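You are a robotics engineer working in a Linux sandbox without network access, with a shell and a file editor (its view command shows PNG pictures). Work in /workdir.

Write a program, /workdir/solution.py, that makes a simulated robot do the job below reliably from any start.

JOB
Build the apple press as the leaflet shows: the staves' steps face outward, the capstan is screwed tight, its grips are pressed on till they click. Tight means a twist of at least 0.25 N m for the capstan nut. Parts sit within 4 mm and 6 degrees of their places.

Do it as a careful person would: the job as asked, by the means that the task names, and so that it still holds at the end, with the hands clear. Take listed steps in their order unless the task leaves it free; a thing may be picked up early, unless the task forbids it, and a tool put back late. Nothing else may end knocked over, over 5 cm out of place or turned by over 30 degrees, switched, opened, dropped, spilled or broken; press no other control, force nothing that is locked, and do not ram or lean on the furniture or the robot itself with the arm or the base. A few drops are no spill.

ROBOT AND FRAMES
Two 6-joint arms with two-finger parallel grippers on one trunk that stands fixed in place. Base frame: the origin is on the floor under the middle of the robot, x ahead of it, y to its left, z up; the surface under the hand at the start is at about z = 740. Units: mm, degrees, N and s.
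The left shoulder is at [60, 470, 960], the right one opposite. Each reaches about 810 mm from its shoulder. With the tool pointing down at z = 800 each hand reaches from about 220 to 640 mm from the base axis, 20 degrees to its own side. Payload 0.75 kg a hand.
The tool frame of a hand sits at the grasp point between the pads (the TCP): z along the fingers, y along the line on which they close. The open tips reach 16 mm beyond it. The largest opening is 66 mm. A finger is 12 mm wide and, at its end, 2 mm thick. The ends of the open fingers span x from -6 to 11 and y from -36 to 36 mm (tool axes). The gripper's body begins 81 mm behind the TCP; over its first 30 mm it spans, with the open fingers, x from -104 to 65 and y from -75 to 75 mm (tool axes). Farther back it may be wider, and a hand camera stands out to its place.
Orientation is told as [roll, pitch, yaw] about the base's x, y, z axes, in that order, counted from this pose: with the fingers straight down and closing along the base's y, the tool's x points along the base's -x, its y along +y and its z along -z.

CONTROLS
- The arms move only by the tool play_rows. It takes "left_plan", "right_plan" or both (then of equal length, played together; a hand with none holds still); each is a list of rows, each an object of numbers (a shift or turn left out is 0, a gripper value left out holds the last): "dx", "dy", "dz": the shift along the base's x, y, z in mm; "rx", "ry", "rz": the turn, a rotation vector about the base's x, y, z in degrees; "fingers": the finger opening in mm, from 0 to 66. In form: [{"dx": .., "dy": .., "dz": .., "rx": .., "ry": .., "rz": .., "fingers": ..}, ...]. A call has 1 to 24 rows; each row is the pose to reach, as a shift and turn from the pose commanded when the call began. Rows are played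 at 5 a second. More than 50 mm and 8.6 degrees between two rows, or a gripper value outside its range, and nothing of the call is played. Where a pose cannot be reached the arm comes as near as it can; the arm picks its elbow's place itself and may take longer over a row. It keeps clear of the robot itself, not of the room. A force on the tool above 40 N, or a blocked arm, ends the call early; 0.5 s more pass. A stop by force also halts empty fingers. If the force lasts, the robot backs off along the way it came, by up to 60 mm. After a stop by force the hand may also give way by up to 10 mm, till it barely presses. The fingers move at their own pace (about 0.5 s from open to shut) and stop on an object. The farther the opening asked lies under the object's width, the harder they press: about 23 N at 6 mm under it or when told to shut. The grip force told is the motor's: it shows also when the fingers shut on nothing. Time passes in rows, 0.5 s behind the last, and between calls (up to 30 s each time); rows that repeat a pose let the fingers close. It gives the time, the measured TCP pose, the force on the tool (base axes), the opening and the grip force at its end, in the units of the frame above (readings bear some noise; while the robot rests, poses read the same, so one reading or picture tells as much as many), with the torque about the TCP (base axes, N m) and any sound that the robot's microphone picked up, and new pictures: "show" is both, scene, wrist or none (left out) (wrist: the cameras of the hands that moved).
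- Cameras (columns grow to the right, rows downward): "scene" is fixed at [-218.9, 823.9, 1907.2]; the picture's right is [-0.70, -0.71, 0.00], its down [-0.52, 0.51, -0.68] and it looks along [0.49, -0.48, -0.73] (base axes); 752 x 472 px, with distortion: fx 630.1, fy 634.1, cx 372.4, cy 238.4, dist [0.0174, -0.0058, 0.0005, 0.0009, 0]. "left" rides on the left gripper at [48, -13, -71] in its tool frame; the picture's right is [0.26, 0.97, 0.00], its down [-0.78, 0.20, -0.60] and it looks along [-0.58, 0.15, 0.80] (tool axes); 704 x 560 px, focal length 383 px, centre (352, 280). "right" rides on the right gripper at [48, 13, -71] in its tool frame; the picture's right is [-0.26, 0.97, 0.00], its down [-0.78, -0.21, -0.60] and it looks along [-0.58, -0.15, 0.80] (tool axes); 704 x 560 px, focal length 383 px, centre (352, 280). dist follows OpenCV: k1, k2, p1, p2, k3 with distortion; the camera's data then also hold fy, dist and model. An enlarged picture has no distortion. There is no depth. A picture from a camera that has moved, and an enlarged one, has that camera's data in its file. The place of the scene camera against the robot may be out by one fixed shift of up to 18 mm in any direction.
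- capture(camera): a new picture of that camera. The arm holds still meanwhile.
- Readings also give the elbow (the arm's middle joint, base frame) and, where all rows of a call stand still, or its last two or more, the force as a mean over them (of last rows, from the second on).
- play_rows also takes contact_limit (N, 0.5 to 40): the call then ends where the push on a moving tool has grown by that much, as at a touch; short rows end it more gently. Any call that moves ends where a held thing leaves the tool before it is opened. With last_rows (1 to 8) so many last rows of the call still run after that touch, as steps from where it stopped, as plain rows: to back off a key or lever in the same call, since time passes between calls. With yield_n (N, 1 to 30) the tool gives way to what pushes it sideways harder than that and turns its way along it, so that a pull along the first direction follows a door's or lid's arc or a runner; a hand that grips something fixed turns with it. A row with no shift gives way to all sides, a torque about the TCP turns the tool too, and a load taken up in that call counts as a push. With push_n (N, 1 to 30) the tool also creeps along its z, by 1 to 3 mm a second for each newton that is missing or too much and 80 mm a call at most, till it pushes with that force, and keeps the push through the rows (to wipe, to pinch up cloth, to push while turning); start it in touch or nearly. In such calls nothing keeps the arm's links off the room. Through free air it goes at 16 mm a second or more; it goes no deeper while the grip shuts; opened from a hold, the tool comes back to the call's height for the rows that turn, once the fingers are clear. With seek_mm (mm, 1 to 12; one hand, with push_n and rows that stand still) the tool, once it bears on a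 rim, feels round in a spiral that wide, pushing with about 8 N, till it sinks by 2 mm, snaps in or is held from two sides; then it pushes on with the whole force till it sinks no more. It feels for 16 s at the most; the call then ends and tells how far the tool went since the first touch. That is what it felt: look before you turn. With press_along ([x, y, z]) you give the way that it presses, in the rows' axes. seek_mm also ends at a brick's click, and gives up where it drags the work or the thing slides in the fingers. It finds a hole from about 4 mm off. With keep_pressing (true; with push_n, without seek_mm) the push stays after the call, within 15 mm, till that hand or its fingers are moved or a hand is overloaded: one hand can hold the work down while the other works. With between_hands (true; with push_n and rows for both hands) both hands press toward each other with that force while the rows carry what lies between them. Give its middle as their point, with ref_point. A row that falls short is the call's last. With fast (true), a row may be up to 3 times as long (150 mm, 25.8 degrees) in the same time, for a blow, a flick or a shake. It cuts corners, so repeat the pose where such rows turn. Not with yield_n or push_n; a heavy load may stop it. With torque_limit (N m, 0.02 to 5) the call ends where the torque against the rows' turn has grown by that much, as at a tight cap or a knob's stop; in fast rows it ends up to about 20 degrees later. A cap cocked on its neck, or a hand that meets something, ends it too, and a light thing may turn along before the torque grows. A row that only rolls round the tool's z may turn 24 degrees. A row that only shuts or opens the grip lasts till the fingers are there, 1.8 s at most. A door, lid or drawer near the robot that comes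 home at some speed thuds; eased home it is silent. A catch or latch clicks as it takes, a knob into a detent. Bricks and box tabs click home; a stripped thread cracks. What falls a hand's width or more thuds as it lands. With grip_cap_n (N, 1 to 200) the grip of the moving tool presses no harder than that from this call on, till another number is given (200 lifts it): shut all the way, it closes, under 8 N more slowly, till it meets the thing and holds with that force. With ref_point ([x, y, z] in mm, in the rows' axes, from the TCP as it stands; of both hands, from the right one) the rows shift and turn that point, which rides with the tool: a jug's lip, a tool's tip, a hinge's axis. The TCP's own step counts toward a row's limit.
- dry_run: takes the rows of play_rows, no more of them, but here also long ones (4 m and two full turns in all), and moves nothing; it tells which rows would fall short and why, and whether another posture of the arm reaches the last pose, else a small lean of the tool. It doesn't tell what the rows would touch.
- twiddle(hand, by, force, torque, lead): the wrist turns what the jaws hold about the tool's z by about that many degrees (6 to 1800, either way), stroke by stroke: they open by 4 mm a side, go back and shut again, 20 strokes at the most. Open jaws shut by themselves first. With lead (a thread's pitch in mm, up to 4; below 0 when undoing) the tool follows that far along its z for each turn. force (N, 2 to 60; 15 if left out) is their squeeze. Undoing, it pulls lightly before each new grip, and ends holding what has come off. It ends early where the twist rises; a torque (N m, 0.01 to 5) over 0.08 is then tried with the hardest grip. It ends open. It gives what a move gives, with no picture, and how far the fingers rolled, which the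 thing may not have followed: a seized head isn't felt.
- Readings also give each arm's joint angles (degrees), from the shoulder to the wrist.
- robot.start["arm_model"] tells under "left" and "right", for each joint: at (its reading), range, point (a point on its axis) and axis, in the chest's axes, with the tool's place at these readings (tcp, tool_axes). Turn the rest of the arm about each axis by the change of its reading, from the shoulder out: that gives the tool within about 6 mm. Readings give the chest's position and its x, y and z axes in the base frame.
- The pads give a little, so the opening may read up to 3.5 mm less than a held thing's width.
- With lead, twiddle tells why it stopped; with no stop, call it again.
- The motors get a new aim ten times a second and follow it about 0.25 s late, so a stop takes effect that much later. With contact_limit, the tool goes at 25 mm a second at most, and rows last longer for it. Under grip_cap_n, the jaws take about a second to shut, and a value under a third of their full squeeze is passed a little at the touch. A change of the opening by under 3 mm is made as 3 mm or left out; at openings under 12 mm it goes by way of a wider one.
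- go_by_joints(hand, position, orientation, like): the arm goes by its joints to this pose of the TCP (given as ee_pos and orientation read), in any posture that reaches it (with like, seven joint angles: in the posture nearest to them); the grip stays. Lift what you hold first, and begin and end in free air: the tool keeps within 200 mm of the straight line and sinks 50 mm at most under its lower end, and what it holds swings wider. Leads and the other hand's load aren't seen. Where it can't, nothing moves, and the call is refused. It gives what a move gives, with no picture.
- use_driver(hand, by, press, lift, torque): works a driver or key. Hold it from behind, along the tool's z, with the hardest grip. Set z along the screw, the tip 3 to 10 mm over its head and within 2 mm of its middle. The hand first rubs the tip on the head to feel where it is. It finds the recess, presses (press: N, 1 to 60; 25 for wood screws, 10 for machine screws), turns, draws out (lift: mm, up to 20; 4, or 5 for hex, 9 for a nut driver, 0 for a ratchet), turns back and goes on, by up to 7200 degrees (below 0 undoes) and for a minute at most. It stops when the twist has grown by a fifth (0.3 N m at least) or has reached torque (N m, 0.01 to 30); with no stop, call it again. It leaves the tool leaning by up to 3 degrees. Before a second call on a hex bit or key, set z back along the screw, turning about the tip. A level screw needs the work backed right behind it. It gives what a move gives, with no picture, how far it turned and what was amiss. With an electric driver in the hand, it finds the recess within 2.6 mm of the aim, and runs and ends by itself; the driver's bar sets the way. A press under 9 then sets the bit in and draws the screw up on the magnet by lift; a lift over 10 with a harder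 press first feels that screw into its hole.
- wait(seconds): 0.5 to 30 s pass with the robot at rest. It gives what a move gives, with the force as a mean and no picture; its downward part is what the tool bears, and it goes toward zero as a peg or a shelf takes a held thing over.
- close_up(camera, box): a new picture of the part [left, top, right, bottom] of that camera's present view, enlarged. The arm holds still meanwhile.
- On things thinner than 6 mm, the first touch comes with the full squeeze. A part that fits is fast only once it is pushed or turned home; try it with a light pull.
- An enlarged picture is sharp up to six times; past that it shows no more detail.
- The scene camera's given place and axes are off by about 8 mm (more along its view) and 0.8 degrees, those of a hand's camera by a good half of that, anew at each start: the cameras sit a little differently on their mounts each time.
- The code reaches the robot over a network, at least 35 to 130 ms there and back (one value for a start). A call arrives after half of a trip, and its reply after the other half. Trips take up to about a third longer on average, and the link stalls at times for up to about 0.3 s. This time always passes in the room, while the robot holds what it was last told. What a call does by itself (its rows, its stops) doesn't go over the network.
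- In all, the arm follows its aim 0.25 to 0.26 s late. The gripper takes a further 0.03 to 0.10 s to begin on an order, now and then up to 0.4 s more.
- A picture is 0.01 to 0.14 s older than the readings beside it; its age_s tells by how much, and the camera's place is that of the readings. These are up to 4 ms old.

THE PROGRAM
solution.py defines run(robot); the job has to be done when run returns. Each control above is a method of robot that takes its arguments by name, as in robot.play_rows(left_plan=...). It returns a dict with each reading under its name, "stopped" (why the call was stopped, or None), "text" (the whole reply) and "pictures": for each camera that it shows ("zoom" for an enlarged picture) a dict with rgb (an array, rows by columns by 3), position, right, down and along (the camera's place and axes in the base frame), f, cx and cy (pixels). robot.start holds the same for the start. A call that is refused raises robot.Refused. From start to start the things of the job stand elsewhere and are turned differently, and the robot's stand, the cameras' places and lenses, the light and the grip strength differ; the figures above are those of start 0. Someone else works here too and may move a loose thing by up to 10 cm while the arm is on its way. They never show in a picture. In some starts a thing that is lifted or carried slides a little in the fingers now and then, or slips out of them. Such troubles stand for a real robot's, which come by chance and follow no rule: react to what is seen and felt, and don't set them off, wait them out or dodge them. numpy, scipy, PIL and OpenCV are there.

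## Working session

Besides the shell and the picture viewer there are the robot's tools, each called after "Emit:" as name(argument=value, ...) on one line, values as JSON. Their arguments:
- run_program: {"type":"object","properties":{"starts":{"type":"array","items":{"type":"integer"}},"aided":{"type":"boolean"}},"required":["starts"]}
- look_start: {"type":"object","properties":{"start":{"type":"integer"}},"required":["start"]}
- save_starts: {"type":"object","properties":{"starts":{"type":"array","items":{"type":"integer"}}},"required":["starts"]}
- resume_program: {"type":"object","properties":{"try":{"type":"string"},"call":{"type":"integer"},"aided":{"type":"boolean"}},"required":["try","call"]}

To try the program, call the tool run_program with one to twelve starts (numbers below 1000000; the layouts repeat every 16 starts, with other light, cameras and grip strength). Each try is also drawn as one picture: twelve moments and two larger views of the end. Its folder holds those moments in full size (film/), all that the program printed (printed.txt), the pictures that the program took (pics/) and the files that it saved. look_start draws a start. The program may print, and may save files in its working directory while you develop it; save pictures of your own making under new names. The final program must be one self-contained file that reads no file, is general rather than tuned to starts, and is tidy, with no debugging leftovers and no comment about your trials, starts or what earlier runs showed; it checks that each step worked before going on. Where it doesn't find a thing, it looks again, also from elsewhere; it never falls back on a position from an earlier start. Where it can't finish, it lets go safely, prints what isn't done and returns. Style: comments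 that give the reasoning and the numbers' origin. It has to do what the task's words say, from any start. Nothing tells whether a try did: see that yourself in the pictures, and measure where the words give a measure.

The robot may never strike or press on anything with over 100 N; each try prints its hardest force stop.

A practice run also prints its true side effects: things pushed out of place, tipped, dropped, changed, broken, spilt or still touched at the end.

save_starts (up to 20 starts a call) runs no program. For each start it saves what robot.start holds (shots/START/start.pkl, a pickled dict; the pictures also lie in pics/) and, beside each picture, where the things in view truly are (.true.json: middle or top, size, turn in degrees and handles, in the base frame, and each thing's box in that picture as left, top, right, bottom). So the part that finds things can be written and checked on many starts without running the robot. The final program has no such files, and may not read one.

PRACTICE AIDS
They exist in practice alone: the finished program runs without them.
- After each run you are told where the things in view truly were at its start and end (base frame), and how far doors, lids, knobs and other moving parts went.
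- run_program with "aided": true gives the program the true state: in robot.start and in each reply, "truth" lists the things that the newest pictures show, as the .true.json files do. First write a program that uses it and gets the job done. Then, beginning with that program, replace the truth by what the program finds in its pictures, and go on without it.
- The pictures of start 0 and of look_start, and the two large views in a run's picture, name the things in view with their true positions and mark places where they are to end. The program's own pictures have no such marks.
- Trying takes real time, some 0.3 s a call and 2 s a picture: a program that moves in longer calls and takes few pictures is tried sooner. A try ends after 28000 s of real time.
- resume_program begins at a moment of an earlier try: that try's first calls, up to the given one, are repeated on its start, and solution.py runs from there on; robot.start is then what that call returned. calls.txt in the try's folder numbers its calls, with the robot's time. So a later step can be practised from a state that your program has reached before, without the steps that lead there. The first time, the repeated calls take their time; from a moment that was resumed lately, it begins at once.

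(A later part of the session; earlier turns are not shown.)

View /workdir/tmp/m.png

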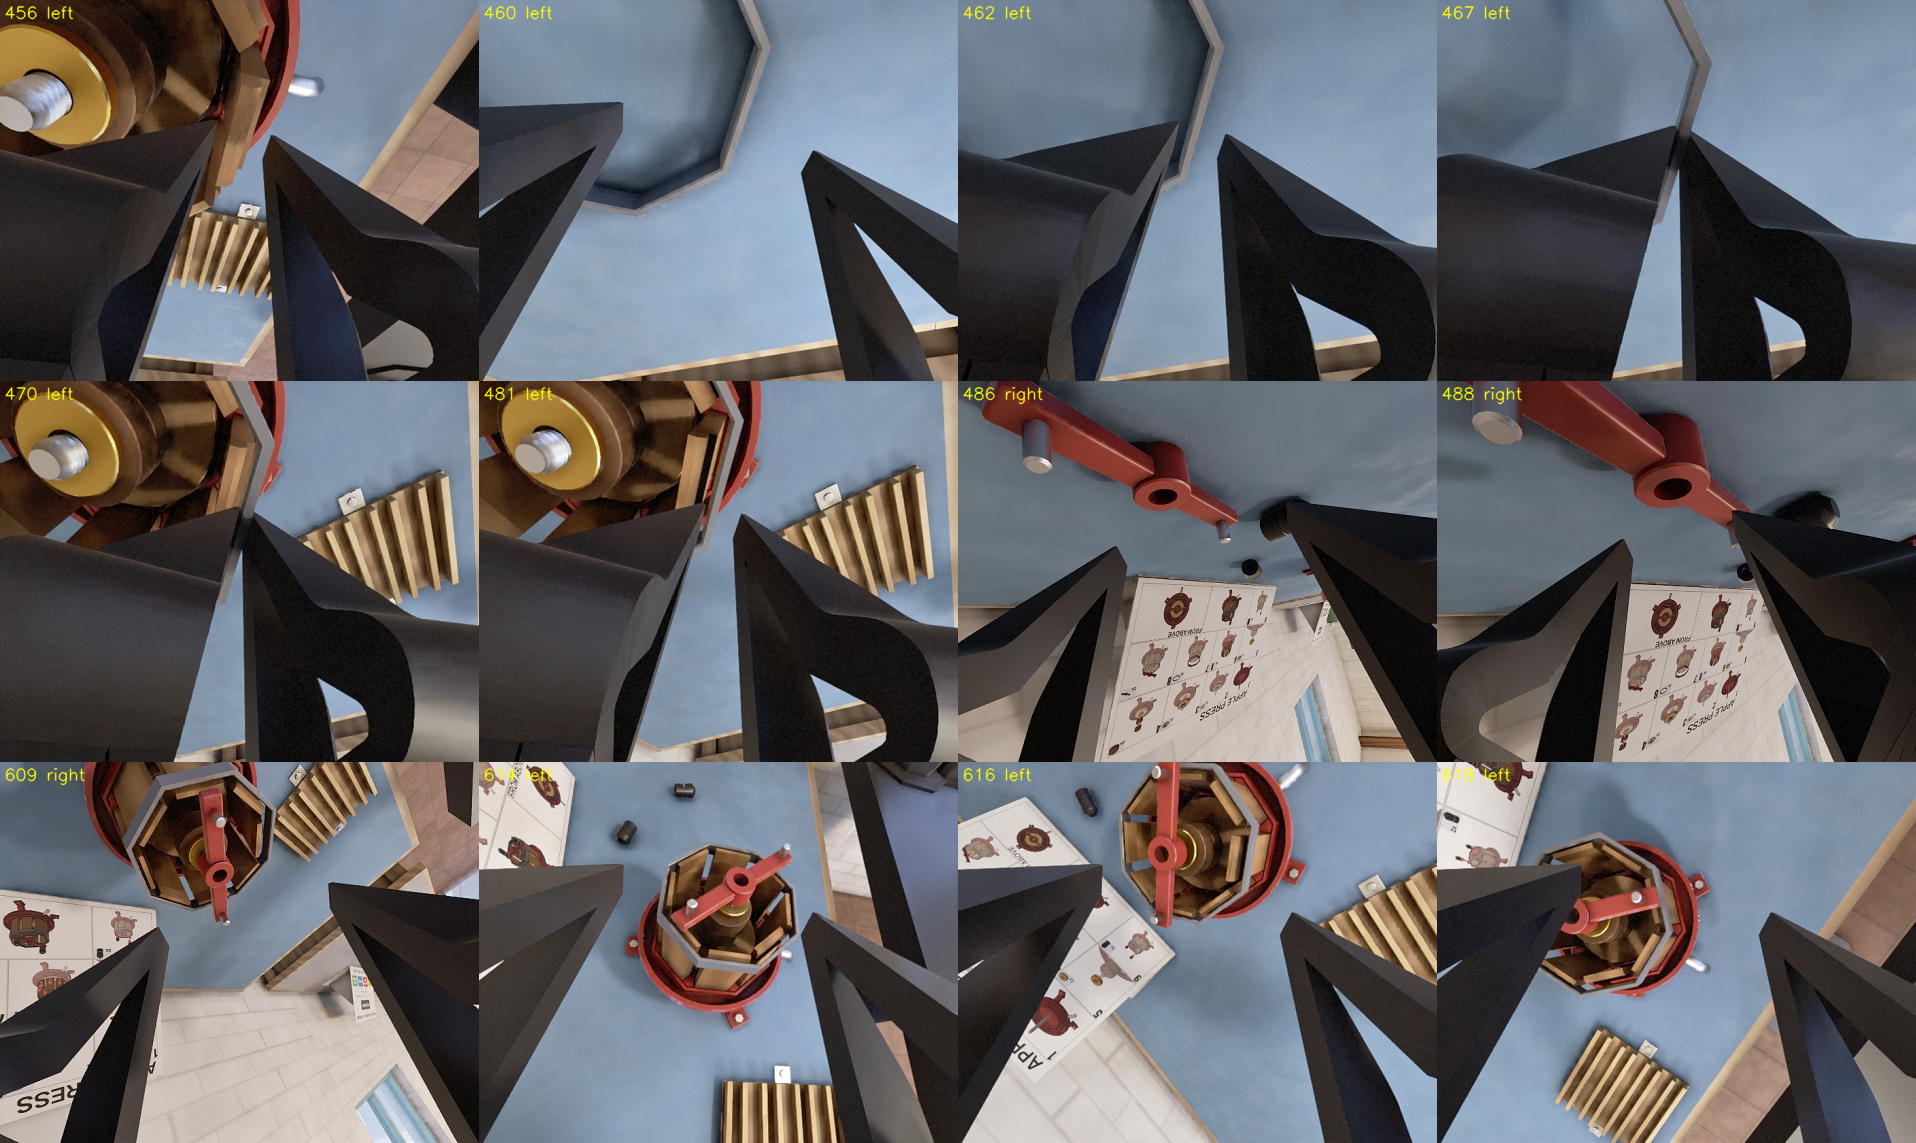

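```bash
cd /workdir && cat src/75_planning.py; sed -n '468,483p' runs/060_start129/calls.txt; cat dev/trace.py dev/hook.py dev/build.py
```

```text
# ---------------------------------------------------------------- choosing grasps

HOPELESS = 14.0  # the cost of a push after which there still is no grasp; an easy grasp costs 1, an awkward one 5


class Grasp:
    """A plan to move a part: who takes it, how, and to which pose it is brought."""

    def __init__(self, cost, arm, part, in_hand, width, goal):
        self.cost, self.arm, self.part, self.in_hand, self.width, self.goal = cost, arm, part, in_hand, width, goal
        self.final = True  # else the goal is a spot on the table, for a fresh grasp

    @property
    def tool(self):
        return self.part.frame @ inverse(self.in_hand)


class Shove:
    """A plan to push a part: who does it, from which pose of the tool, and by which shift; with a grasp, that pose is the held thing's."""

    def __init__(self, cost, arm, part, start, travel, grasp=None):
        self.cost, self.arm, self.part, self.start, self.travel, self.grasp = cost, arm, part, start, travel, grasp


def taking_gap(width):
    return np.minimum(width + 12, OPEN)


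def leaving_gap(width):
    return np.minimum(width + 8, OPEN)


def raised(tools, height):
    """Tool poses moved up as steeply as they can be without a finger sweeping through what lies between the two."""
    line = tools[..., :3, 1]
    return pose(position=height * unit(UP - line * line[..., 2:])) @ tools


def shut_hands():
    """Tool poses that have the fingers' ends at the origin, at every bearing and lean."""
    return (turn(2, np.arange(ROUND) * 2 * np.pi / ROUND)[:, None] @ TOOL_DOWN @ turn(1, LEANS)).reshape(-1, 4, 4) @ shift(*-TIP)


class Planner(Cell):
    """Last approaches are vertical wherever they can be, so that the height map need only be asked at their lowest pose."""

    setbacks = 0

    def pose_costs(self, arm, tools, gaps, rise, space, slants=(0, 0.2), heights=(0,)):
        """How awkward it is to come down on each tool pose from a height; infinite if it can't be done.

        Slants bound how far the fingers' closing line may be off level, as sines; room is checked at the given heights.
        """
        costs = np.full(tools.shape[:-2], np.inf)
        slant = abs(tools[..., 2, 1])
        index = np.flatnonzero((slant >= slants[0]) & (slant < slants[1]) & (tools[..., 2, 2] < 0.3))
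        tools = tools.reshape(-1, 4, 4)[index]
        low, high = arm.geometry.joints(tools), arm.geometry.joints(raised(tools, rise))
        total = np.where(arm.allows(low) & arm.allows(high) & (arm.distance(low, high) < 150 + 3 * rise),
                         np.maximum(arm.strain(low), arm.strain(high)) + 0.5 * (1 + tools[:, 2, 2]), np.inf)
        fingers, rest = np.full((2, len(index)), Relief.FAR)
        for height, gap in product(heights, gaps):
            left = (total < np.inf) & (fingers > 0.5) & (rest > 2)
            if left.any():
                room = self.bodies[arm.hand].room(space, arm.geometry.joints(raised(tools[left], height)),
                                                  np.broadcast_to(gap, costs.shape).ravel()[index[left]])
                fingers[left], rest[left] = np.minimum([fingers[left], rest[left]], room)
        costs.flat[index] = np.where((fingers > 0.5) & (rest > 2), total + 3 * np.exp(-fingers / 2.5) + 4 * np.exp(-rest / 5), np.inf)
        return costs

    def sunk(self, part):
        """How far a part seems sunk into the table. It was measured low, then, and the table round it would be too."""
        return max(self.table - place(part.frame, part.kind.points)[:, 2].min(), 0)

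    def on_press(self, part):
        return norm((part.middle - self.base[:3, 3])[:2]) < 100 and part.middle[2] > self.base[2, 3] - 10

    def take_costs(self, arm, part, relief, slanted=False):
        """Per like pose of the part and per grasp."""
        grasps, widths, extra = part.kind.grasps
        tools, gaps = shift(z=self.sunk(part)) @ part.frame @ part.kind.likes[:, None] @ grasps, [taking_gap(widths)]
        costs = self.pose_costs(arm, tools, gaps, 50, relief)
        if slanted:
            around = Around(self.relief_of(self.things([part])), part)
            costs = np.minimum(costs, 0.5 + 2 * abs(tools[..., 2, 1])
                               + self.pose_costs(arm, tools, gaps, 50, around, (0.05, 0.8), (0, 12, 25, 40)))
        return costs + extra

    def leave_costs(self, arm, kind, goals, rise, relief):
        """Per goal and per grasp."""
        grasps, widths, _ = kind.grasps
        return self.pose_costs(arm, goals[:, None] @ grasps, [leaving_gap(widths), widths], rise, relief)

    def best_grasp(self, arm, part, take, goals, leave):
        """After setbacks chance has a say, so that a failed grasp isn't tried over and over."""
        total = take.min(0) + leave.min(0) + RANDOM.uniform(-0.3, 0.3, take.shape[1]) * self.setbacks
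        grasp, kind = total.argmin(), part.kind
        like = kind.likes[take[:, grasp].argmin()]
        return Grasp(total[grasp], arm, part, inverse(like @ kind.grasps[0][grasp]), kind.grasps[1][grasp],
                     goals[leave[:, grasp].argmin()] @ inverse(like))

    def plan(self, parts, goals, rise):
        """The best way to bring one of these parts to one of the goals, or else to a spot from which it gets there, or else a push.

        A part that has tumbled, or fallen on the press, goes first: it may be in the way of the others, or they may shut it in.
        """
        kind, arms = parts[0].kind, list(self.arms.values())
        leaves = {arm: self.leave_costs(arm, kind, goals, rise, self.relief) for arm in arms}
        urgent = [[part] for part in parts if self.on_press(part) or angle_between(part.frame[2, :3], kind.rests[0, 2, :3]) > 3 * DEG]
        for choice in urgent + [parts]:
            takes = {(arm, part): self.take_costs(arm, part, self.relief, not kind.is_level(part.frame)) for arm in arms for part in choice}
            plan = cheapest(self.best_grasp(arm, part, take, goals, leaves[arm]) for (arm, part), take in takes.items())
            if plan is None or plan.cost > 4.5:
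                plan = cheapest([plan, self.plan_relay(takes, leaves)])
            if plan:
                return plan
            if (plan := cheapest(map(self.plan_shove, choice))) and (choice is parts or plan.cost < HOPELESS):
                return plan
        raise Trouble(f"no hand can get at the {kind.name}")

    def plan_relay(self, takes, leaves):
        """A move to a spot on the table, chosen for the cheapest chain of further grasps that ends at the goal."""
        if min(take.min() for take in takes.values()) == np.inf:
            takes = {key: self.take_costs(*key, self.relief, True) for key in takes}
        first, part = min(takes, key=lambda key: takes[key].min())
        kind, arms = part.kind, list(leaves)
        spots = self.free_spots(kind, first, min(arms, key=lambda arm: leaves[arm].min()))
        if not len(spots) or takes[first, part].min() == np.inf:
            return None
        goals = (spots[:, None] @ kind.likes).reshape(-1, 4, 4)
        there = {arm: self.leave_costs(arm, kind, goals, 50, self.relief) for arm in arms}
        per_spot = np.hstack([there[arm].reshape(len(spots), kind.sides, -1).min(1) for arm in arms])
        # Each further grasp is a further risk, the more so near the table's edge. A move that leads nowhere is still better than none.
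        risk = 2 + 2 * np.exp((self.area[0][0] - spots[:, 0, 3]) / 50)
        onward = np.minimum((per_spot + np.hstack([leaves[arm].min(0) for arm in arms])).min(1), 30) + risk
        hops = np.array([(per_spot + costs).min(1) for costs in per_spot]) + risk[:, None]
        for _ in range(2):
            onward = np.minimum(onward, (hops + onward).min(1))
        plan = cheapest(self.best_grasp(arm, part, takes[arm, part], goals, there[arm] + onward.repeat(kind.sides)[:, None])
                        for arm in arms)
        if plan:
            plan.final = False
        return plan

    def free_spots(self, kind, *arms):
        """Poses in easy reach of these arms in which a part can be laid down, in each of its ways and at a few yaws."""
        low, high = self.area
        radius = norm(place(kind.rests, kind.points)[..., :2]).max()
        spots = level_grid(low + radius + 15, high, self.table, 15).reshape(-1, 3)
        if kind is HOOP:  # too wide for the table between the press and the rack, but the emptied rack bears it
            spots = np.r_[spots, place(self.rack, level_grid([-20, -20], [21, 21], RACK_TOP, 20).reshape(-1, 3))]
        ring = np.linspace(0, radius + 5, 5)[:, None, None] * turn(2, np.arange(16) * np.pi / 8)[:, :3, 0]
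        spots = spots[(self.relief.height(spots[:, None] + ring.reshape(-1, 3), 9) <= spots[:, 2:] + 0.5).all(1)]
        reach = np.max([abs(norm((spots - arm.geometry.shoulder)[:, :2]) - 420) for arm in arms], 0)
        rests = [rest for rest in kind.rests for _ in range(1 if kind.sides == ROUND and rest[2, 2] > 0.9 else 3)]
        spots = distinct(spots[np.argsort(reach)], 50, 6 if kind is STAVE else 12)
        return np.array([shift(*spot) @ turn(2, RANDOM.uniform(0, 2 * np.pi)) @ rest for spot in spots for rest in rests]).reshape(-1, 4, 4)

    def easiest(self, arm, goals, rise):
        """Of several goals, the one best reached with the part as it now sits in the fingers; None if none is in reach."""
        tools = shift(z=3) @ goals @ inverse(arm.held.frame)
        costs = (self.pose_costs(arm, tools, [arm.gap, leaving_gap(arm.gap)], rise, self.relief)
                 + arm.distance(arm.geometry.joints(tools), arm.joints) / 300)
        return goals[costs.argmin()] if costs.min(initial=np.inf) < np.inf else None

    def pushes(self, part, others):
        """Straight pushes along which a part is free to slide among the others, the best first.

        Each is its cost, a frame at the part's back with x along the push, and its length. A push that ends
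        out of any grasp's reach is worth the more, the nearer it comes to the shoulder on its side of the press,
        and isn't made if it leads away from there and out of easy reach.
        """
        points, (low, high), result = place(shift(z=self.sunk(part)) @ part.frame, part.kind.points), self.area, []
        shoulder = self.arms["left" if part.middle[1] > self.base[1, 3] else "right"].geometry.shoulder
        low, high = np.minimum(low + 25, points.min(0)[:2]), np.maximum(high, points.max(0)[:2])
        for bearing, length in product(np.arange(16) * np.pi / 8, (35, 70, 110)):
            frame = shift(*part.middle[:2], points[:, 2].min()) @ turn(2, bearing)
            swept = points + np.linspace(0, length, 12)[1:, None, None] * frame[:3, 0]
            # What lies under the bowl's rim already may slide on under it.
            free = swept[..., 2] + 2 > np.where(points[:, 2] + 2 > others.height(points, 3), others.height(swept, 3), 0)
            if free.all() and (swept[..., :2] > low).all() and (swept[..., :2] < high).all():
                moved, local = Part(part.kind, shift(*length * frame[:3, 0]) @ part.frame), place(inverse(frame), points)
                before, after = norm(part.middle - shoulder), norm(moved.middle - shoulder)
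                cost = min(*(self.take_costs(arm, moved, others).min() for arm in self.arms.values()),
                           HOPELESS + (after - before) / 25 if after < max(before, 620) else np.inf)
                # The farther behind its middle a part is pushed, the sooner it turns aside; a round one rolls across its axis.
                back = local[abs(local[:, 1]) < 22, 0].min()
                cost += length / 70 - back / 20 + 12 * (part.kind.sides == ROUND) * (frame[:3, 0] @ part.frame[:3, 2]) ** 2
                result.append((cost + RANDOM.uniform(0, 0.5), frame @ shift(back), length))
        return sorted(result, key=lambda push: push[0])

    def plan_shove(self, part):
        """The best push for a part that no grasp can get at; None if there is none.

        It is made with a shut hand or better with a stave, which is wider, reaches farther and keeps the hand high.
        """
        others, best = self.relief_of(self.things([part])), None
        staves = [other for other in self.loose if other.kind is STAVE and other is not part and other.frame[2, 2] > 0.99]
        takes = {(arm, stave): self.take_costs(arm, stave, self.relief) for arm in self.arms.values() for stave in staves}
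        for (cost, frame, length), arm, back in product(self.pushes(part, others), self.arms.values(), (14, 26)):
            if best and best.cost < cost + 3:
                break
            # The pusher comes down behind the part, farther if it has to lean over it, and runs a little over the table.
            start, travel = frame @ shift(-back, 0, 4), shift(*(length + back - 6) * frame[:3, 0])
            tools = start @ shift(z=3) @ shut_hands()
            costs = self.pose_costs(arm, tools, [0], 40, self.relief) + self.pose_costs(arm, travel @ tools, [0], 40, others)
            best = cheapest([best, Shove(cost + back / 20 + costs.min() + 4, arm, part, tools[costs.argmin()], travel)])
            goals = (start @ shift(y=np.array([-12, 0, 12]))[:, None] @ turn(2, np.array([0, np.pi]))).reshape(-1, 4, 4)
            goals = goals[np.minimum(self.relief.clearance(place(goals, STAVE.points)),
                                     others.clearance(place(travel @ goals, STAVE.points))).min(1) > 2]
            if staves and len(goals):
                leave = self.leave_costs(arm, STAVE, goals, 50, self.relief) + self.leave_costs(arm, STAVE, travel @ goals, 50, others)
                for stave in staves:
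                    grasp = self.best_grasp(arm, stave, takes[arm, stave], goals, leave)
                    best = cheapest([best, Shove(cost + back / 20 + grasp.cost, arm, part, grasp.goal, travel, grasp)])
        return best


def cheapest(plans):
    return min((plan for plan in plans if plan and plan.cost < np.inf), key=lambda plan: plan.cost, default=None)
468 1175.6 s play_rows
469 1177.2 s play_rows
470 1180.0 s play_rows
471 1182.4 s play_rows
472 1182.5 s capture
473 1184.7 s play_rows
474 1186.3 s play_rows
475 1188.1 s play_rows
476 1189.7 s play_rows
477 1191.4 s play_rows
478 1194.6 s play_rows
479 1197.0 s play_rows
480 1197.1 s capture
481 1199.3 s play_rows
482 1201.0 s play_rows
483 1202.6 s play_rows


# ======== tracing
NAMES = {id(k.shape): k.name for k in KINDS.values()}; NAMES[id(BASE)] = 'base'
QUIET = [False]
_fit = fit_shape
def fit_shape(shape, pictures, guess, doubt, *a, **k):
    f = _fit(shape, pictures, guess, doubt, *a, **k)
    if not QUIET[0] and (f.share > .4 or sys._getframe(1).f_code.co_name != '<genexpr>'): print('     fit %s %s %.2f/%d' % (sys._getframe(1).f_code.co_name, NAMES[id(shape)], f.share, f.count), (f.frame - guess)[:3, 3].round(1), (step_of(f.frame @ inverse(guess))[3:] / DEG).round(1))
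    return f
import sys
def wrapm(cls, name, before=None, after=None):
    f = getattr(cls, name)
    def g(s, *a, **k):
        if before: before(s, *a, **k)
        r = f(s, *a, **k)
        if after: after(s, r, *a, **k)
        return r
    setattr(cls, name, g)
def _plan(s, p, *a):
    if p is None: print('  #%d plan NONE' % s.robot.n); return
    print('  #%d plan' % s.robot.n, p.part.kind.name, p.arm.hand, 'final' if p.final else 'RELAY>%s %s' % (p.goal[:2, 3].round(), p.goal[2, :3].round(1)), '%.1f' % p.cost, 'w %.0f' % p.width, 'at', p.part.frame[:3, 3].round(), 'lean %.0f/%.0f' % (np.arccos(-p.tool[2, 2]) / DEG, np.arccos(-(p.goal @ inverse(p.in_hand))[2, 2]) / DEG))
wrapm(Handling, 'take', before=_plan)
wrapm(Planner, 'plan_shove', after=lambda s, p, part: print('  #%d SHOVE' % s.robot.n, part.kind.name, part.middle.round(), p and (p.arm.hand, round(p.cost, 1), p.travel[:2, 3].round(), 'stave' if p.grasp else 'hand')))
wrapm(Cell, 'search', before=lambda s, k, r: (print('  #%d SEARCH' % s.robot.n, k.name, r, s.last_seen.get(k, np.eye(4))[:3, 3].round()), QUIET.__setitem__(0, True)), after=lambda s, r, k, *a: (print('  #%d SEARCHED' % s.robot.n, r, r and s.loose[-1].frame[:3, 3].round(1), r and s.loose[-1].frame[2, :3].round(2), 'cpu %.0f' % time.process_time()), QUIET.__setitem__(0, False)))
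CASES = [0]
def _pin(s, r, kind, spot, pictures, ground):
    CASES[0] += 1
    if CASES[0] < 14:
        shots = s.shots; s.shots = deque(list(shots)[-min(len(pictures), 14):], maxlen=60); dump('case_%04d_%d.pkl' % (s.robot.n, CASES[0]), (s, kind, spot, r)); s.shots = shots
wrapm(Cell, 'pin_down', after=_pin)
_plaus = plausibility
def plausibility(kind, clues, relief, fit):
    m = _plaus(kind, clues, relief, fit)
    if m > .25: print('     plaus %.2f  %.2f/%d' % (m, fit.share, fit.count), len(clues), fit.frame[:3, 3].round(), fit.frame[2, :3].round(2))
    return m
def _settle(s, r, tool, point=np.zeros(3), *a):
    e = (place(s.tool, point[None]) - place(tool, point[None]))[0]
    if norm(e * [1, 1, .4]) > 1.6: print('     settle', e.round(1))
wrapm(Arm, 'settle', after=_settle)
wrapm(Handling, 'take', after=lambda s, r, p: print('    #%d taken gap %.1f' % (s.robot.n, p.arm.gap)))
wrapm(Handling, 'insert', after=lambda s, r, p, *a: print('    #%d down' % s.robot.n, (p.arm.tool @ p.arm.held.frame - s.base @ r)[:3, 3].round(1), 'gap %.1f' % p.arm.gap))
0 and wrapm(Arm, 'felt', after=lambda s, r, point, aim: print('     felt', r.round(1), ((aim - s.joints) / DEG).round(1), s.reply[s.hand + '_contact_force']))
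wrapm(Arm, 'push', after=lambda s, r, point, force: print('     push', force, s.reply[s.hand + '_contact_force'], place(s.tool, point[None])[0].round(1), s.heard))
wrapm(Job, 'wind', after=lambda s, r, *a: print('    #%d wind' % s.robot.n, r))
wrapm(Handling, 'refit', after=lambda s, r, part, *a: print('     refit', r, part.frame[:3, 3].round(1), 'yaw %.1f' % (yaw_of(part.frame) / DEG), (part.frame[:2, 2] / DEG).round(1)))
def _obs(s, r, *a):
    if r: print('    observe changed', [(p.kind.name, p.frame[:3, 3].round().tolist()) for p in s.loose if p.kind is not STAVE or abs(p.frame[2, 3] - s.table - 6) > 3], 'missing', {k.name: n for k, n in s.missing().items()})
wrapm(Cell, 'observe', after=_obs)
_measure = measure
def measure(kind, *a):
    f = _measure(kind, *a)
    if QUIET[0] and f: print('     found', kind.name, '%.2f/%d' % (f.share, f.count), f.frame[:3, 3].round(), f.frame[2, :3].round(1))
    return f
def _ck(c, tag):
    shots = c.shots; c.shots = deque(list(shots)[-1:], maxlen=60); checkpoint(c, tag); c.shots = shots
wrapm(Handling, 'recover', before=lambda s: s.todo() and _ck(s, 'trouble'))
_todo = Job.todo
def todo(s):
    steps = _todo(s)
    def one(name, f):
        def g():
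            print('== #%d t=%.0f cpu=%.0f %s (%d)' % (s.robot.n, s.robot.time, time.process_time(), name, len(steps))); QUIET[0] = s.rack is None
            if len(steps) <= STOP_AT: raise KeyboardInterrupt
            f(); _ck(s, '')
        return g
    return [(n, one(n, f)) for n, f in steps]
Job.todo = todo
# ---- injected drops: DROPS[kind name] = list of ('rise'|'carry'|'over', ...) used up one per take
DROPS = {}
def _drop(arm, when):
    q = DROPS.get(arm.held.kind.name) if arm.held else None
    if q and q[0] == when:
        q.pop(0); print('  #%d INJECTED DROP' % arm.robot.n, when, (arm.tool @ arm.held.frame)[:3, 3].round()); arm.set_fingers(OPEN if arm.gap > 25 else arm.gap + 25); raise Stopped('injected drop')
    if q and q[0] is None and when == 'over': q.pop(0)
wrapm(Handling, 'take', after=lambda s, r, p: _drop(p.arm, 'rise'))
wrapm(Handling, 'sight_support', before=lambda s, arm, *a: _drop(arm, 'over'))
_travel = Arm.travel
def travel(s, corners, *a):
    q = DROPS.get(s.held.kind.name) if s.held else None
    if q and q[0] == 'carry':
        _travel(s, corners[:-1] + [corners[-1] + ((corners[-2] if len(corners) > 1 else s.joints) - corners[-1]) * RANDOM.uniform(.3, .7)], *a); _drop(s, 'carry')
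    _travel(s, corners, *a)
Arm.travel = travel
RESUME, STOP_AT, FIX = None, -1, None
def run(robot):
    robot = Spy(robot)
    c = restore(robot, RESUME) if RESUME else Job(robot)
    if FIX: c = FIX(c)
    try: c.work()
    except KeyboardInterrupt: pass
    except Exception: traceback.print_exc(); _ck(c, 'crash')
    import resource
    dump('log.pkl', LOG); print(' ' * 2100); print('END left', len(c.todo()), 'calls', robot.n, 'cpu %.0f' % time.process_time(), 'MB', resource.getrusage(0).ru_maxrss // 1024)


# ======== development harness (not part of the final program)
import pickle, time, traceback, os, io
np.set_printoptions(precision=2, suppress=True, linewidth=200)
LOG = []
KINDS = {kind.name: kind for kind in (STRAINER, BOARD, SPACER, COLLAR, STAVE, HOOP, NUT, GRIP, FULL_RACK)}
U6 = np.array([1, 1, 1, DEG, DEG, DEG])
class Spy:
    def __init__(s, robot, n=0):
        s._r = robot; s.n = n; s.start = robot.start; s.Refused = robot.Refused; s.truth = {}; s.last = None; s.time = 0
    def __getattr__(s, name):
        f = getattr(s._r, name)
        def call(**kw):
            r = f(**kw); s.n += 1; s.last = r; s.time = r.get('time', s.time)
            LOG.append(dict(n=s.n, name=name, kw=kw, r={k: v for k, v in r.items() if k != 'pictures'}))
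            odd = [l for l in r.get('text', '').split('\n') if 'short' in l or 'sound' in l or 'heard' in l]
            if r.get('stopped') or odd: print('  #%d' % s.n, name, r.get('stopped'), odd)
            return r
        return call
class Pk(pickle.Pickler):
    def persistent_id(s, o):
        if isinstance(o, Spy): return ('robot',)
        if isinstance(o, type) and globals().get(o.__name__) is o: return ('g', o.__name__)
        if type(o).__name__ == 'Kind': return ('kind', o.name)
        if isinstance(o, (Relief, Body)): return ('none',)
        if isinstance(o, Picture): return ('pic', dict(rgb=cv2.imencode('.png', o.image.rgb)[1].tobytes(), f=o.focal, cx=o.centre[0] + .5, cy=o.centre[1] + .5), o.frame)
        if isinstance(o, np.ndarray) and o.dtype == np.uint8 and o.ndim == 3: return ('im', cv2.imencode('.png', o)[1].tobytes())
class Upk(pickle.Unpickler):
    robot = None
    def persistent_load(s, p):
        dec = lambda b: cv2.imdecode(np.frombuffer(b, np.uint8), 1)
        if p[0] == 'robot': return s.robot
        if p[0] == 'g': return globals()[p[1]]
        if p[0] == 'kind': return KINDS[p[1]]
        if p[0] == 'im': return dec(p[1])
        if p[0] == 'pic': return Picture({**p[1], 'rgb': dec(p[1]['rgb'])}, p[2])
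def dump(name, x):
    with open(name, 'wb') as f: Pk(f).dump(x)
def undump(name, robot=None):
    u = Upk(open(name, 'rb')); u.robot = robot; return u.load()
def checkpoint(c, tag=''):
    dump('ck_%04d.pkl' % c.robot.n, c); print('checkpoint', c.robot.n, tag)
def upgrade(c):
    c.last_seen = {k: v if v.ndim == 2 else shift(*(v - k.shape.middle)) for k, v in c.last_seen.items()}
    if not hasattr(c, 'easel'): c.easel = easel(c.blocks.faces[:, 0, 0] + 2.5, c.blocks.faces[:, 0, 1] + 2.5, c.table)
def restore(robot, path):
    robot.n = int(path.split('_')[-1][:-4]) if robot else 0; c = undump(path, robot); c.bodies = {h: Body(a) for h, a in c.arms.items()}
    upgrade(c); c.remap()
    return c
def truth(c, name=None):
    for t in c.robot.last.get('truth', []):
        if name is None or t['name'] == name: print('   TRUE', t['name'], t['centre'], t['yaw'], t['tilt'])
def zoomview(c, arm, target, dist, el, bearing, half):
    q = vantage_points(arm, target, dist, el, 20000); eye = (arm.geometry.tool(q) @ c.calibration.mount(arm.hand))[:, :3, 3] - target
    q = q[np.argsort(abs(wrap(np.arctan2(eye[:, 1], eye[:, 0]) - bearing * DEG)))]
    q = c.free_postures(arm, q, 200); c.go(arm, q[0], OPEN); p = c.shoot(arm)
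    uv = p.project(target[None])[0]; h = half * p.focal / norm(p.frame[:3, 3] - target)
    bx = [max(uv[0] - h * 1.257, 0), max(uv[1] - h, 0), min(uv[0] + h * 1.257, 704), min(uv[1] + h, 560)]
    d = c.robot.close_up(camera=arm.hand, box=[int(v) for v in bx])['pictures']['zoom']; c.shots.append((arm.hand, d, arm.gap))
def old2new(c):
    k = c.calibration; k.values[26] += 2; k.guess[26] += 2; k.views = [(h, q, T @ shift(z=2), w) for h, q, T, w in k.views]
    for p in c.built:
        if p.kind is STAVE: p.frame[2, 3] = 0
    c.remap(); return c
"""python3 dev/build.py [extra.py ...] -> solution.py (src/*.py + extras); also importable: from build import L"""
import glob,sys,os
def text(extra=()):
    return ''.join(open(f).read() for f in sorted(glob.glob('/workdir/src/*.py'))+list(extra))
if __name__=='__main__':
    open('/workdir/solution.py','w').write(text(sys.argv[1:]))
```

```bash
cd /workdir && for d in runs/059_* runs/055_* runs/045_*; do echo $d; grep -A14 "put the hoop" $d/printed.txt | grep -E "plan|down|taken|refit" | tail -4; done 2>&1 | cut -c1-170
```

```text
runs/059_start1000
    #559 down [-0.6  2.4  6.2] gap 3.6
     fit refit basket hoop 0.87/159 [-1.1  0.5 -1.4] [-0.1 -0.1  0.2]
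     refit True [-1.1  0.5 87.6] yaw 0.2 [-0.1  0.1]
  #562 plan capstan nut right final 1.4 w 30 at [ 670. -563.  739.] lean 30/30
runs/059_start119
    #461 down [0.1 0.1 9.3] gap 3.4
     fit refit basket hoop 0.88/99 [ 0.1 -0.5 -0.4] [0.4 0.1 0.6]
     refit True [ 0.1 -0.5 88.6] yaw 45.6 [ 0.1 -0.4]
  #464 plan capstan nut right final 4.3 w 8 at [574.  21. 739.] lean 60/60
runs/059_start121
  #561 plan basket hoop left final 2.2 w 4 at [696. 499. 739.] lean 0/0
    #571 taken gap 3.4
  #592 plan basket hoop left final 1.5 w 4 at [576. 362. 744.] lean 2/0
runs/059_start122
    #455 down [-1.   0.9  7.7] gap 3.6
     fit refit basket hoop 0.89/144 [-0.2  0.7 -0.4] [ 0.1 -0.2 -0. ]
     refit True [-0.2  0.7 88.6] yaw -0.0 [-0.2 -0.1]
  #458 plan capstan nut right final 2.9 w 8 at [ 565. -103.  740.] lean 60/60
runs/059_start123
    #448 down [-1.1  1.1  8.2] gap 3.4
     fit refit basket hoop 0.89/185 [-0.8  1.6 -0.2] [-0.2  0.1 -0.2]
     refit True [-0.8  1.6 88.8] yaw -45.2 [0.1 0.2]
  #451 plan capstan nut right final 2.5 w 8 at [556. -94. 739.] lean 60/60
runs/059_start125
    #491 down [-0.8  0.   8. ] gap 3.5
     fit refit basket hoop 0.89/102 [-0.6 -0.4 -0.9] [ 0.  -0.  -0.3]
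     refit True [-0.6 -0.4 88.1] yaw 44.7 [-0. -0.]
  #494 plan capstan nut right final 1.3 w 30 at [ 596. -311.  739.] lean 30/30
runs/059_start127
    #468 down [-0.6  0.9  6.6] gap 3.5
     fit refit basket hoop 0.91/219 [-1.2  0.7 -0.4] [-0.4  0.3  0. ]
     refit True [-1.2  0.7 88.6] yaw -45.0 [0.3 0.4]
  #471 plan capstan nut right final 2.9 w 8 at [ 582. -317.  738.] lean 60/60
runs/059_start500024
    #550 down [1.1 0.3 8.8] gap 3.5
     fit refit basket hoop 0.93/142 [ 1.1 -0.2 -2.1] [-0.   0.3  0.5]
     refit True [ 1.1 -0.2 86.9] yaw 0.5 [0.3 0. ]
  #553 plan capstan nut right final 1.4 w 30 at [ 672. -562.  739.] lean 30/30
runs/055_start111
    #619 down [-0.1 -0.1  9.1] gap 3.4
     fit refit basket hoop 0.82/228 [-0.2 -1.6 -0.2] [-0.3  0.3  0.1]
     refit True [-0.2 -1.6 88.8] yaw -44.9 [0.3 0.3]
  #622 plan capstan nut right final 2.9 w 8 at [ 584. -318.  739.] lean 60/60
runs/055_start112
  #443 plan basket hoop left final 1.5 w 4 at [531. 469. 738.] lean 0/0
    #453 taken gap 3.6
  #484 plan basket hoop left final 1.4 w 4 at [546. 461. 737.] lean 0/0
    #495 taken gap 3.6
runs/055_start118
    #498 down [0.6 1.2 9.3] gap 3.4
     fit refit basket hoop 0.82/216 [-0.4  1.4 -0.2] [-0.   0.2 -0.2]
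     refit True [-0.4  1.4 88.8] yaw 44.8 [0.2 0. ]
  #501 plan capstan nut right final 1.4 w 30 at [ 595. -170.  739.] lean 30/30
runs/045_start85
    #453 down [-1.1 -0.1  7.1] gap 3.5
     fit refit basket hoop 0.90/175 [-0.1  0.3 -0.5] [-0.2  0.  -0.3]
     refit True [-0.1  0.3 88.5] yaw -0.3 [0.  0.2]
  #456 plan capstan nut right final 1.9 w 30 at [ 562. -268.  738.] lean 40/40
runs/045_start86
    #496 down [-0.3  1.5  7.7] gap 3.4
     fit refit basket hoop 0.79/140 [ 0.   0.5 -0.7] [-0.1 -0.1 -0.2]
     refit True [ 0.   0.5 88.3] yaw 44.8 [-0.1  0.1]
  #499 plan capstan nut right final 1.4 w 30 at [ 596. -170.  740.] lean 30/30
runs/045_start88
    #611 down [-1.   1.7  4. ] gap 3.5
     fit refit basket hoop 0.89/170 [-0.3  0.  -2.1] [-0.3  0.   0.2]
     refit True [-0.3  0.1 86.9] yaw 0.2 [0.  0.3]
  #614 plan capstan nut right final 1.4 w 30 at [ 671. -562.  739.] lean 30/30
runs/045_start89
    #574 down [-0.8  0.4  8.9] gap 3.6
     fit refit basket hoop 0.88/188 [-0.3  0.3 -0.5] [ 0.1 -0.2 -0. ]
     refit True [-0.3  0.3 88.5] yaw -0.0 [-0.2 -0.1]
  #577 plan capstan nut right RELAY>[385.   5.] [0. 0. 1.] 6.3 w 8 at [612.  24. 739.] lean 50/50
runs/045_start90
    #446 down [-1.1 -0.2  8.6] gap 3.6
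     fit refit basket hoop 0.91/73 [-0.7  0.6 -1.1] [0.1 0.1 0.3]
     refit True [-0.7  0.6 87.9] yaw 0.3 [ 0.1 -0.1]
  #449 plan capstan nut right final 2.9 w 8 at [ 565. -103.  739.] lean 60/60
runs/045_start91
    #443 down [-0.4  1.1  7.2] gap 3.5
     fit refit basket hoop 0.89/143 [-0.4  0.3 -0.4] [ 0.2  0.2 -0.1]
     refit True [-0.4  0.3 88.6] yaw -45.1 [ 0.2 -0.2]
  #446 plan capstan nut right final 2.5 w 30 at [555. -94. 739.] lean 50/50
runs/045_start93
    #514 down [0.  1.3 7.7] gap 3.5
     fit refit basket hoop 0.87/144 [-0.9  0.9 -1. ] [ 0.1  0.1 -0.4]
     refit True [-0.9  0.9 88. ] yaw 44.6 [ 0.1 -0.1]
  #517 plan capstan nut right final 1.3 w 30 at [ 596. -310.  739.] lean 30/30
runs/045_start95
  #421 plan basket hoop left final 2.0 w 4 at [649. 462. 737.] lean 0/0
    #431 taken gap 3.4
```

```bash
cd /workdir && for d in runs/045_* runs/047_* runs/054_* runs/059_* runs/060_*; do grep -H "^Trying" $d/printed.txt | sed 's/runs\///; s/\/printed.txt//; s/; the commanded pose.*//; s/stopped in row [0-9]* ([a-z]* hand): //' ; done | cut -c1-190; for d in runs/059_*; do echo $d; grep -A40 "put the capstan nut" $d/printed.txt | grep -E "down " | head -3; done
```

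```text
045_start86:Trying to put the strainer plate on the spindle: things round the strainer plate aren't where they were.
045_start86:Trying to stand a stave in a slot: the stave doesn't sit in its place.
045_start86:Trying to put a grip on the capstan: the capstan grip doesn't go in.
045_start88:Trying to stand a stave in a slot: the stave doesn't sit in its place.
045_start88:Trying to try the nut with the grips on: the capstan nut doesn't get tight.
045_start91:Trying to put the capstan nut on the spindle: the right arm was stopped: the force on the tool passed its limit at 40 N (the readings are from after the stop)
045_start91:Trying to put the capstan nut on the spindle: things round the capstan nut aren't where they were.
045_start91:Trying to press the grip on till it clicks: the grip doesn't click.
045_start93:Trying to stand a stave in a slot: the left arm finds no free way.
045_start93:Trying to put a grip on the capstan: things round the capstan grip aren't where they were.
045_start95:Trying to stand a stave in a slot: the left arm was stopped: the held thing left the tool
045_start95:Trying to put the hoop on the staves: the left arm was stopped: the held thing left the tool
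045_start95:Trying to put the hoop on the staves: the basket hoop isn't to be found.
045_start95:Trying to put the hoop on the staves: the basket hoop isn't to be found.
045_start95:Trying to put the hoop on the staves: the basket hoop isn't to be found.
045_start95:Trying to put the hoop on the staves: the basket hoop isn't to be found.
045_start95:Trying to put the hoop on the staves: the basket hoop isn't to be found.
045_start95:Trying to put the hoop on the staves: the basket hoop isn't to be found.
045_start95:Trying to put the hoop on the staves: the basket hoop isn't to be found.
045_start95:Trying to put the hoop on the staves: the basket hoop isn't to be found.
045_start95:Trying to put the hoop on the staves: the basket hoop isn't to be found.
045_start95:Trying to put the hoop on the staves: the basket hoop isn't to be found.
045_start95:Trying to put the hoop on the staves: the basket hoop isn't to be found.
045_start95:Trying to put the hoop on the staves: the basket hoop isn't to be found.
045_start95:Trying to put the hoop on the staves: the basket hoop isn't to be found.
047_start108:Trying to put a grip on the capstan: things round the capstan grip aren't where they were.
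047_start96:Trying to put a grip on the capstan: things round the capstan grip aren't where they were.
047_start97:Trying to stand a stave in a slot: the left arm finds no free way.
047_start97:Trying to stand a stave in a slot: the stave doesn't go in.
047_start97:Trying to stand a stave in a slot: things round the stave aren't where they were.
047_start98:Trying to put the spacer block on the spindle: the left arm was stopped: the held thing left the tool
047_start98:Trying to put the thrust collar on the spindle: the right arm was stopped: the held thing left the tool
047_start98:Trying to press the grip on till it clicks: the grip doesn't click.
047_start99:Trying to put the pressing board on the spindle: things round the pressing board aren't where they were.
054_start111:Trying to put the strainer plate on the spindle: the left arm was stopped: the force on the tool passed its limit at 42 N (the readings are from after the stop)
054_start112:Trying to put the thrust collar on the spindle: things round the thrust collar aren't where they were.
054_start112:Trying to put the hoop on the staves: the left arm was stopped: the held thing left the tool
054_start112:Trying to put a grip on the capstan: the capstan grip doesn't go in.
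054_start112:Trying to put a grip on the capstan: the capstan grip doesn't go in.
054_start112:Trying to put a grip on the capstan: the capstan grip doesn't go in.
054_start112:Trying to put a grip on the capstan: the capstan grip doesn't go in.
054_start114:Trying to put the spacer block on the spindle: things round the spacer block aren't where they were.
054_start114:Trying to put a grip on the capstan: the right arm was stopped: the held thing left the tool
054_start115:Trying to put a grip on the capstan: things round the capstan grip aren't where they were.
054_start116:Trying to put the pressing board on the spindle: things round the pressing board aren't where they were.
054_start116:Trying to put a grip on the capstan: things round the capstan grip aren't where they were.
054_start117:Trying to stand a stave in a slot: things round the stave aren't where they were.
054_start118:Trying to stand a stave in a slot: things round the stave aren't where they were.
059_start1000:Trying to put the strainer plate on the spindle: things round the strainer plate aren't where they were.
059_start1000:Trying to put a grip on the capstan: the capstan grip doesn't go in.
059_start119:Trying to stand a stave in a slot: things round the stave aren't where they were.
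059_start119:Trying to stand a stave in a slot: things round the stave aren't where they were.
059_start119:Trying to put the hoop on the staves: the left arm was stopped: the held thing left the tool
059_start119:Trying to put the hoop on the staves: things round the basket hoop aren't where they were.
059_start119:Trying to put a grip on the capstan: the right arm was stopped: the held thing left the tool
059_start121:Trying to stand a stave in a slot: the left arm was stopped: the held thing left the tool
059_start121:Trying to put the hoop on the staves: the left arm was stopped: the held thing left the tool
059_start122:Trying to stand a stave in a slot: the left arm finds no free way.
059_start125:Trying to put the strainer plate on the spindle: things round the strainer plate aren't where they were.
059_start127:Trying to put the pressing board on the spindle: the pressing board has moved.
059_start127:Trying to put the pressing board on the spindle: things round the pressing board aren't where they were.
060_start129:Trying to stand a stave in a slot: the left arm was stopped: the held thing left the tool
060_start129:Trying to put the capstan nut on the spindle: the capstan nut doesn't go in.
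060_start129:Trying to put the capstan nut on the spindle: the right arm was stopped: the held thing left the tool
060_start129:Trying to put a grip on the capstan: the left arm was stopped: the held thing left the tool
060_start130:Trying to stand a stave in a slot: the stave has slid down in the fingers.
060_start131:Trying to stand a stave in a slot: the stave has slid down in the fingers.
060_start131:Trying to put the hoop on the staves: the left arm was stopped: the held thing left the tool
060_start132:Trying to put the pressing board on the spindle: things round the pressing board aren't where they were.
060_start134:Trying to stand a stave in a slot: the stave doesn't sit in its place.
060_start134:Trying to stand a stave in a slot: the stave doesn't go in.
060_start135:Trying to put the hoop on the staves: the left arm was stopped: the held thing left the tool
060_start135:Trying to put the hoop on the staves: the basket hoop has moved.
060_start135:Trying to put the hoop on the staves: things round the basket hoop aren't where they were.
runs/059_start1000
    #585 down [-0.5 -0.1 -0.3] gap 28.3
runs/059_start119
    #490 down [ 2.6 -0.4 -0.3] gap 7.3
runs/059_start121
    #664 down [-0.5  0.3 -0.1] gap 28.6
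runs/059_start122
    #481 down [ 0.8  0.7 -0.8] gap 7.2
runs/059_start123
    #474 down [-0.4  1.8 -1.3] gap 7.0
runs/059_start125
    #516 down [ 0.7  0.2 -0.7] gap 29.2
runs/059_start127
    #492 down [ 1.6 -0.1 -0.1] gap 7.4
runs/059_start500024
    #571 down [0.6 1.2 0.2] gap 28.4
```

```bash
cd /workdir; cat dev/probe.py; awk '$1>=484 && $1<=612' runs/060_start129/calls.txt | awk '{printf "%s:%s ", $1, substr($4,1,4)}'; ls runs/060_start129/pics | grep json | sed -n '102,130p' | tr '\n' ' '
```

```text
def run(robot):
    for k in range(9):
        r = robot.play_rows(left_plan=[dict(dz=5)]); p = robot.capture(camera='left')
        print(r['left_ee_pos'], r['left_contact_force'], r.get('heard'), [(t['centre'], t['yaw'], t.get('tilt')) for t in p.get('truth', []) if 'capstan' in t['name']])
484:play 485:play 486:play 487:play 488:capt 489:play 490:play 491:play 492:play 493:capt 494:play 495:play 496:play 497:play 498:play 499:capt 500:play 501:capt 502:play 503:play 504:play 505:play 506:play 507:play 508:play 509:play 510:play 511:capt 512:play 513:play 514:play 515:play 516:play 517:capt 518:play 519:capt 520:play 521:play 522:play 523:play 524:play 525:play 526:play 527:play 528:capt 529:play 530:play 531:play 532:capt 533:play 534:play 535:play 536:play 537:play 538:play 539:capt 540:play 541:play 542:play 543:play 544:play 545:capt 546:play 547:capt 548:play 549:go_b 550:play 551:play 552:capt 553:play 554:play 555:play 556:play 557:capt 558:play 559:capt 560:play 561:capt 562:play 563:capt 564:play 565:play 566:play 567:play 568:play 569:play 570:capt 571:play 572:play 573:play 574:play 575:play 576:play 577:capt 578:play 579:play 580:play 581:play 582:play 583:play 584:capt 585:play 586:play 587:play 588:play 589:play 590:play 591:capt 592:play 593:play 594:play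 595:play 596:play 597:play 598:capt 599:play 600:play 601:play 602:play 603:play 604:play 605:capt 606:play 607:play 608:play 609:play 610:play 611:play 612:capt 470_left.json 481_left.json 486_right.json 488_right.json 495_right.json 499_right.json 508_right.json 510_right.json 518_right.json 526_right.json 534_right.json 543_right.json 548_right.json 554_right.json 556_right.json 566_right.json 573_right.json 575_right.json 584_right.json 588_right.json 595_right.json 601_right.json 603_right.json 609_right.json 614_left.json 616_left.json 618_left.json 620_left.json 627_left.json 
```

```bash
cd /workdir && cat > solution.py <<'E'
def run(robot):
    r = robot.start
    print(r['right_ee_pos'], r['right_orientation'], r['right_contact_force'], r['right_finger_gap'])
    p = robot.capture(camera='right')
    print([(t['name'], t['centre'], t['yaw'], t.get('tilt')) for t in p.get('truth', []) if 'capstan' in t['name'] or 'base' in t['name'] or 'collar' in t['name']])
    p = robot.capture(camera='scene')
    print([(t['name'], t['centre'], t['yaw'], t.get('tilt')) for t in p.get('truth', []) if 'capstan' in t['name'] or 'base' in t['name'] or 'collar' in t['name']])
E
awk '$1>=440 && $1<=484' runs/060_start129/calls.txt | awk '{printf "%s:%s:%s ", $1, $2, substr($4,1,4)}'
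```

```text
440:1121.3:play 441:1123.9:play 442:1124.0:capt 443:1130.1:play 444:1135.7:play 445:1137.7:play 446:1137.8:capt 447:1140.3:play 448:1141.9:play 449:1143.5:play 450:1145.2:play 451:1146.8:play 452:1149.8:play 453:1152.3:play 454:1152.4:capt 455:1154.6:play 456:1154.7:capt 457:1156.9:play 458:1158.5:play 459:1160.1:play 460:1161.7:play 461:1163.3:play 462:1166.0:play 463:1168.4:play 464:1168.5:capt 465:1170.7:play 466:1172.3:play 467:1173.9:play 468:1175.6:play 469:1177.2:play 470:1180.0:play 471:1182.4:play 472:1182.5:capt 473:1184.7:play 474:1186.3:play 475:1188.1:play 476:1189.7:play 477:1191.4:play 478:1194.6:play 479:1197.0:play 480:1197.1:capt 481:1199.3:play 482:1201.0:play 483:1202.6:play 484:1204.2:play 
```

Emit:
resume_program(try="060_start129", call=452, aided=true)

```text
start 129: the program ran to its end; ended at 1150 s after 2 calls; force stops 0; side effects: cider capstan is still touched; picture: runs/061_start129/film.png
truly, at the start (base frame, mm): strainer plate middle [353.0, -217.0, 747.0], turned -139.0 degrees; pressing board middle [347.0, -362.0, 754.0], turned -173.0 degrees; spacer block middle [305.0, 79.0, 753.0], turned -66.0 degrees; spacer block middle [489.0, -124.0, 753.0], turned 9.0 degrees; thrust collar middle [634.0, -80.0, 744.0], turned -45.0 degrees; stave middle [296.0, 340.0, 798.0], turned -90.0 degrees; stave middle [296.0, 260.0, 798.0], turned -90.0 degrees; stave middle [342.0, 340.0, 798.0], turned -90.0 degrees; stave middle [342.0, 260.0, 798.0], turned -90.0 degrees; stave middle [388.0, 340.0, 798.0], turned -90.0 degrees; stave middle [388.0, 260.0, 798.0], turned -90.0 degrees; stave middle [434.0, 340.0, 798.0], turned -90.0 degrees; stave middle [434.0, 260.0, 798.0], turned -90.0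 degrees; basket hoop middle [591.0, 371.0, 748.0], turned 53.0 degrees; capstan nut middle [590.0, -417.0, 757.0], turned -87.0 degrees; capstan grip middle [553.0, -298.0, 753.0], turned 17.0 degrees
truly, at the end (base frame, mm): pressing board middle [485.0, 51.0, 820.0], turned 126.0 degrees; spacer block middle [485.0, 50.0, 847.0], turned -139.0 degrees; spacer block middle [486.0, 50.0, 873.0], turned -5.0 degrees; thrust collar middle [484.0, 49.0, 890.0], turned -44.0 degrees; stave middle [419.0, 50.0, 844.0], turned -90.0 degrees; stave middle [441.0, 95.0, 845.0], turned -135.0 degrees; stave middle [438.0, 4.0, 844.0], turned -45.0 degrees; stave middle [551.0, 50.0, 844.0], turned 90.0 degrees; stave middle [485.0, -16.0, 844.0], turned 0.0 degrees; stave middle [485.0, 116.0, 844.0], turned 180.0 degrees; stave middle [531.0, 97.0, 844.0], turned 135.0 degrees; stave middle [531.0, 3.0, 845.0], turned 45.0 degrees; basket hoop middle [484.0, 51.0, 889.0], turned 45.0 degrees; capstan nut middle [485.0, 50.0, 923.0], turned -101.0 degrees; capstan grip middle [553.0, -298.0, 753.0], turned 17.0 degrees; capstan grip middle [641.0, -153.0, 753.0], turned -102.0 degrees
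[479.7, 50.9, 927.5] [-8.5, -38.1, 61.5] [6.6, 9.1, 6.9] 29.0
[('thrust collar', [484.0, 49.0, 890.0], -44.0, 0), ('capstan nut', [485.0, 50.0, 923.0], -101.0, 0), ('capstan grip', [553.0, -298.0, 753.0], 17.0, 88)]
[('thrust collar', [484.0, 49.0, 890.0], -44.0, 0), ('capstan nut', [485.0, 50.0, 923.0], -101.0, 0), ('capstan grip', [553.0, -298.0, 753.0], 17.0, 88), ('capstan grip', [641.0, -153.0, 753.0], -102.0, 88)]
```

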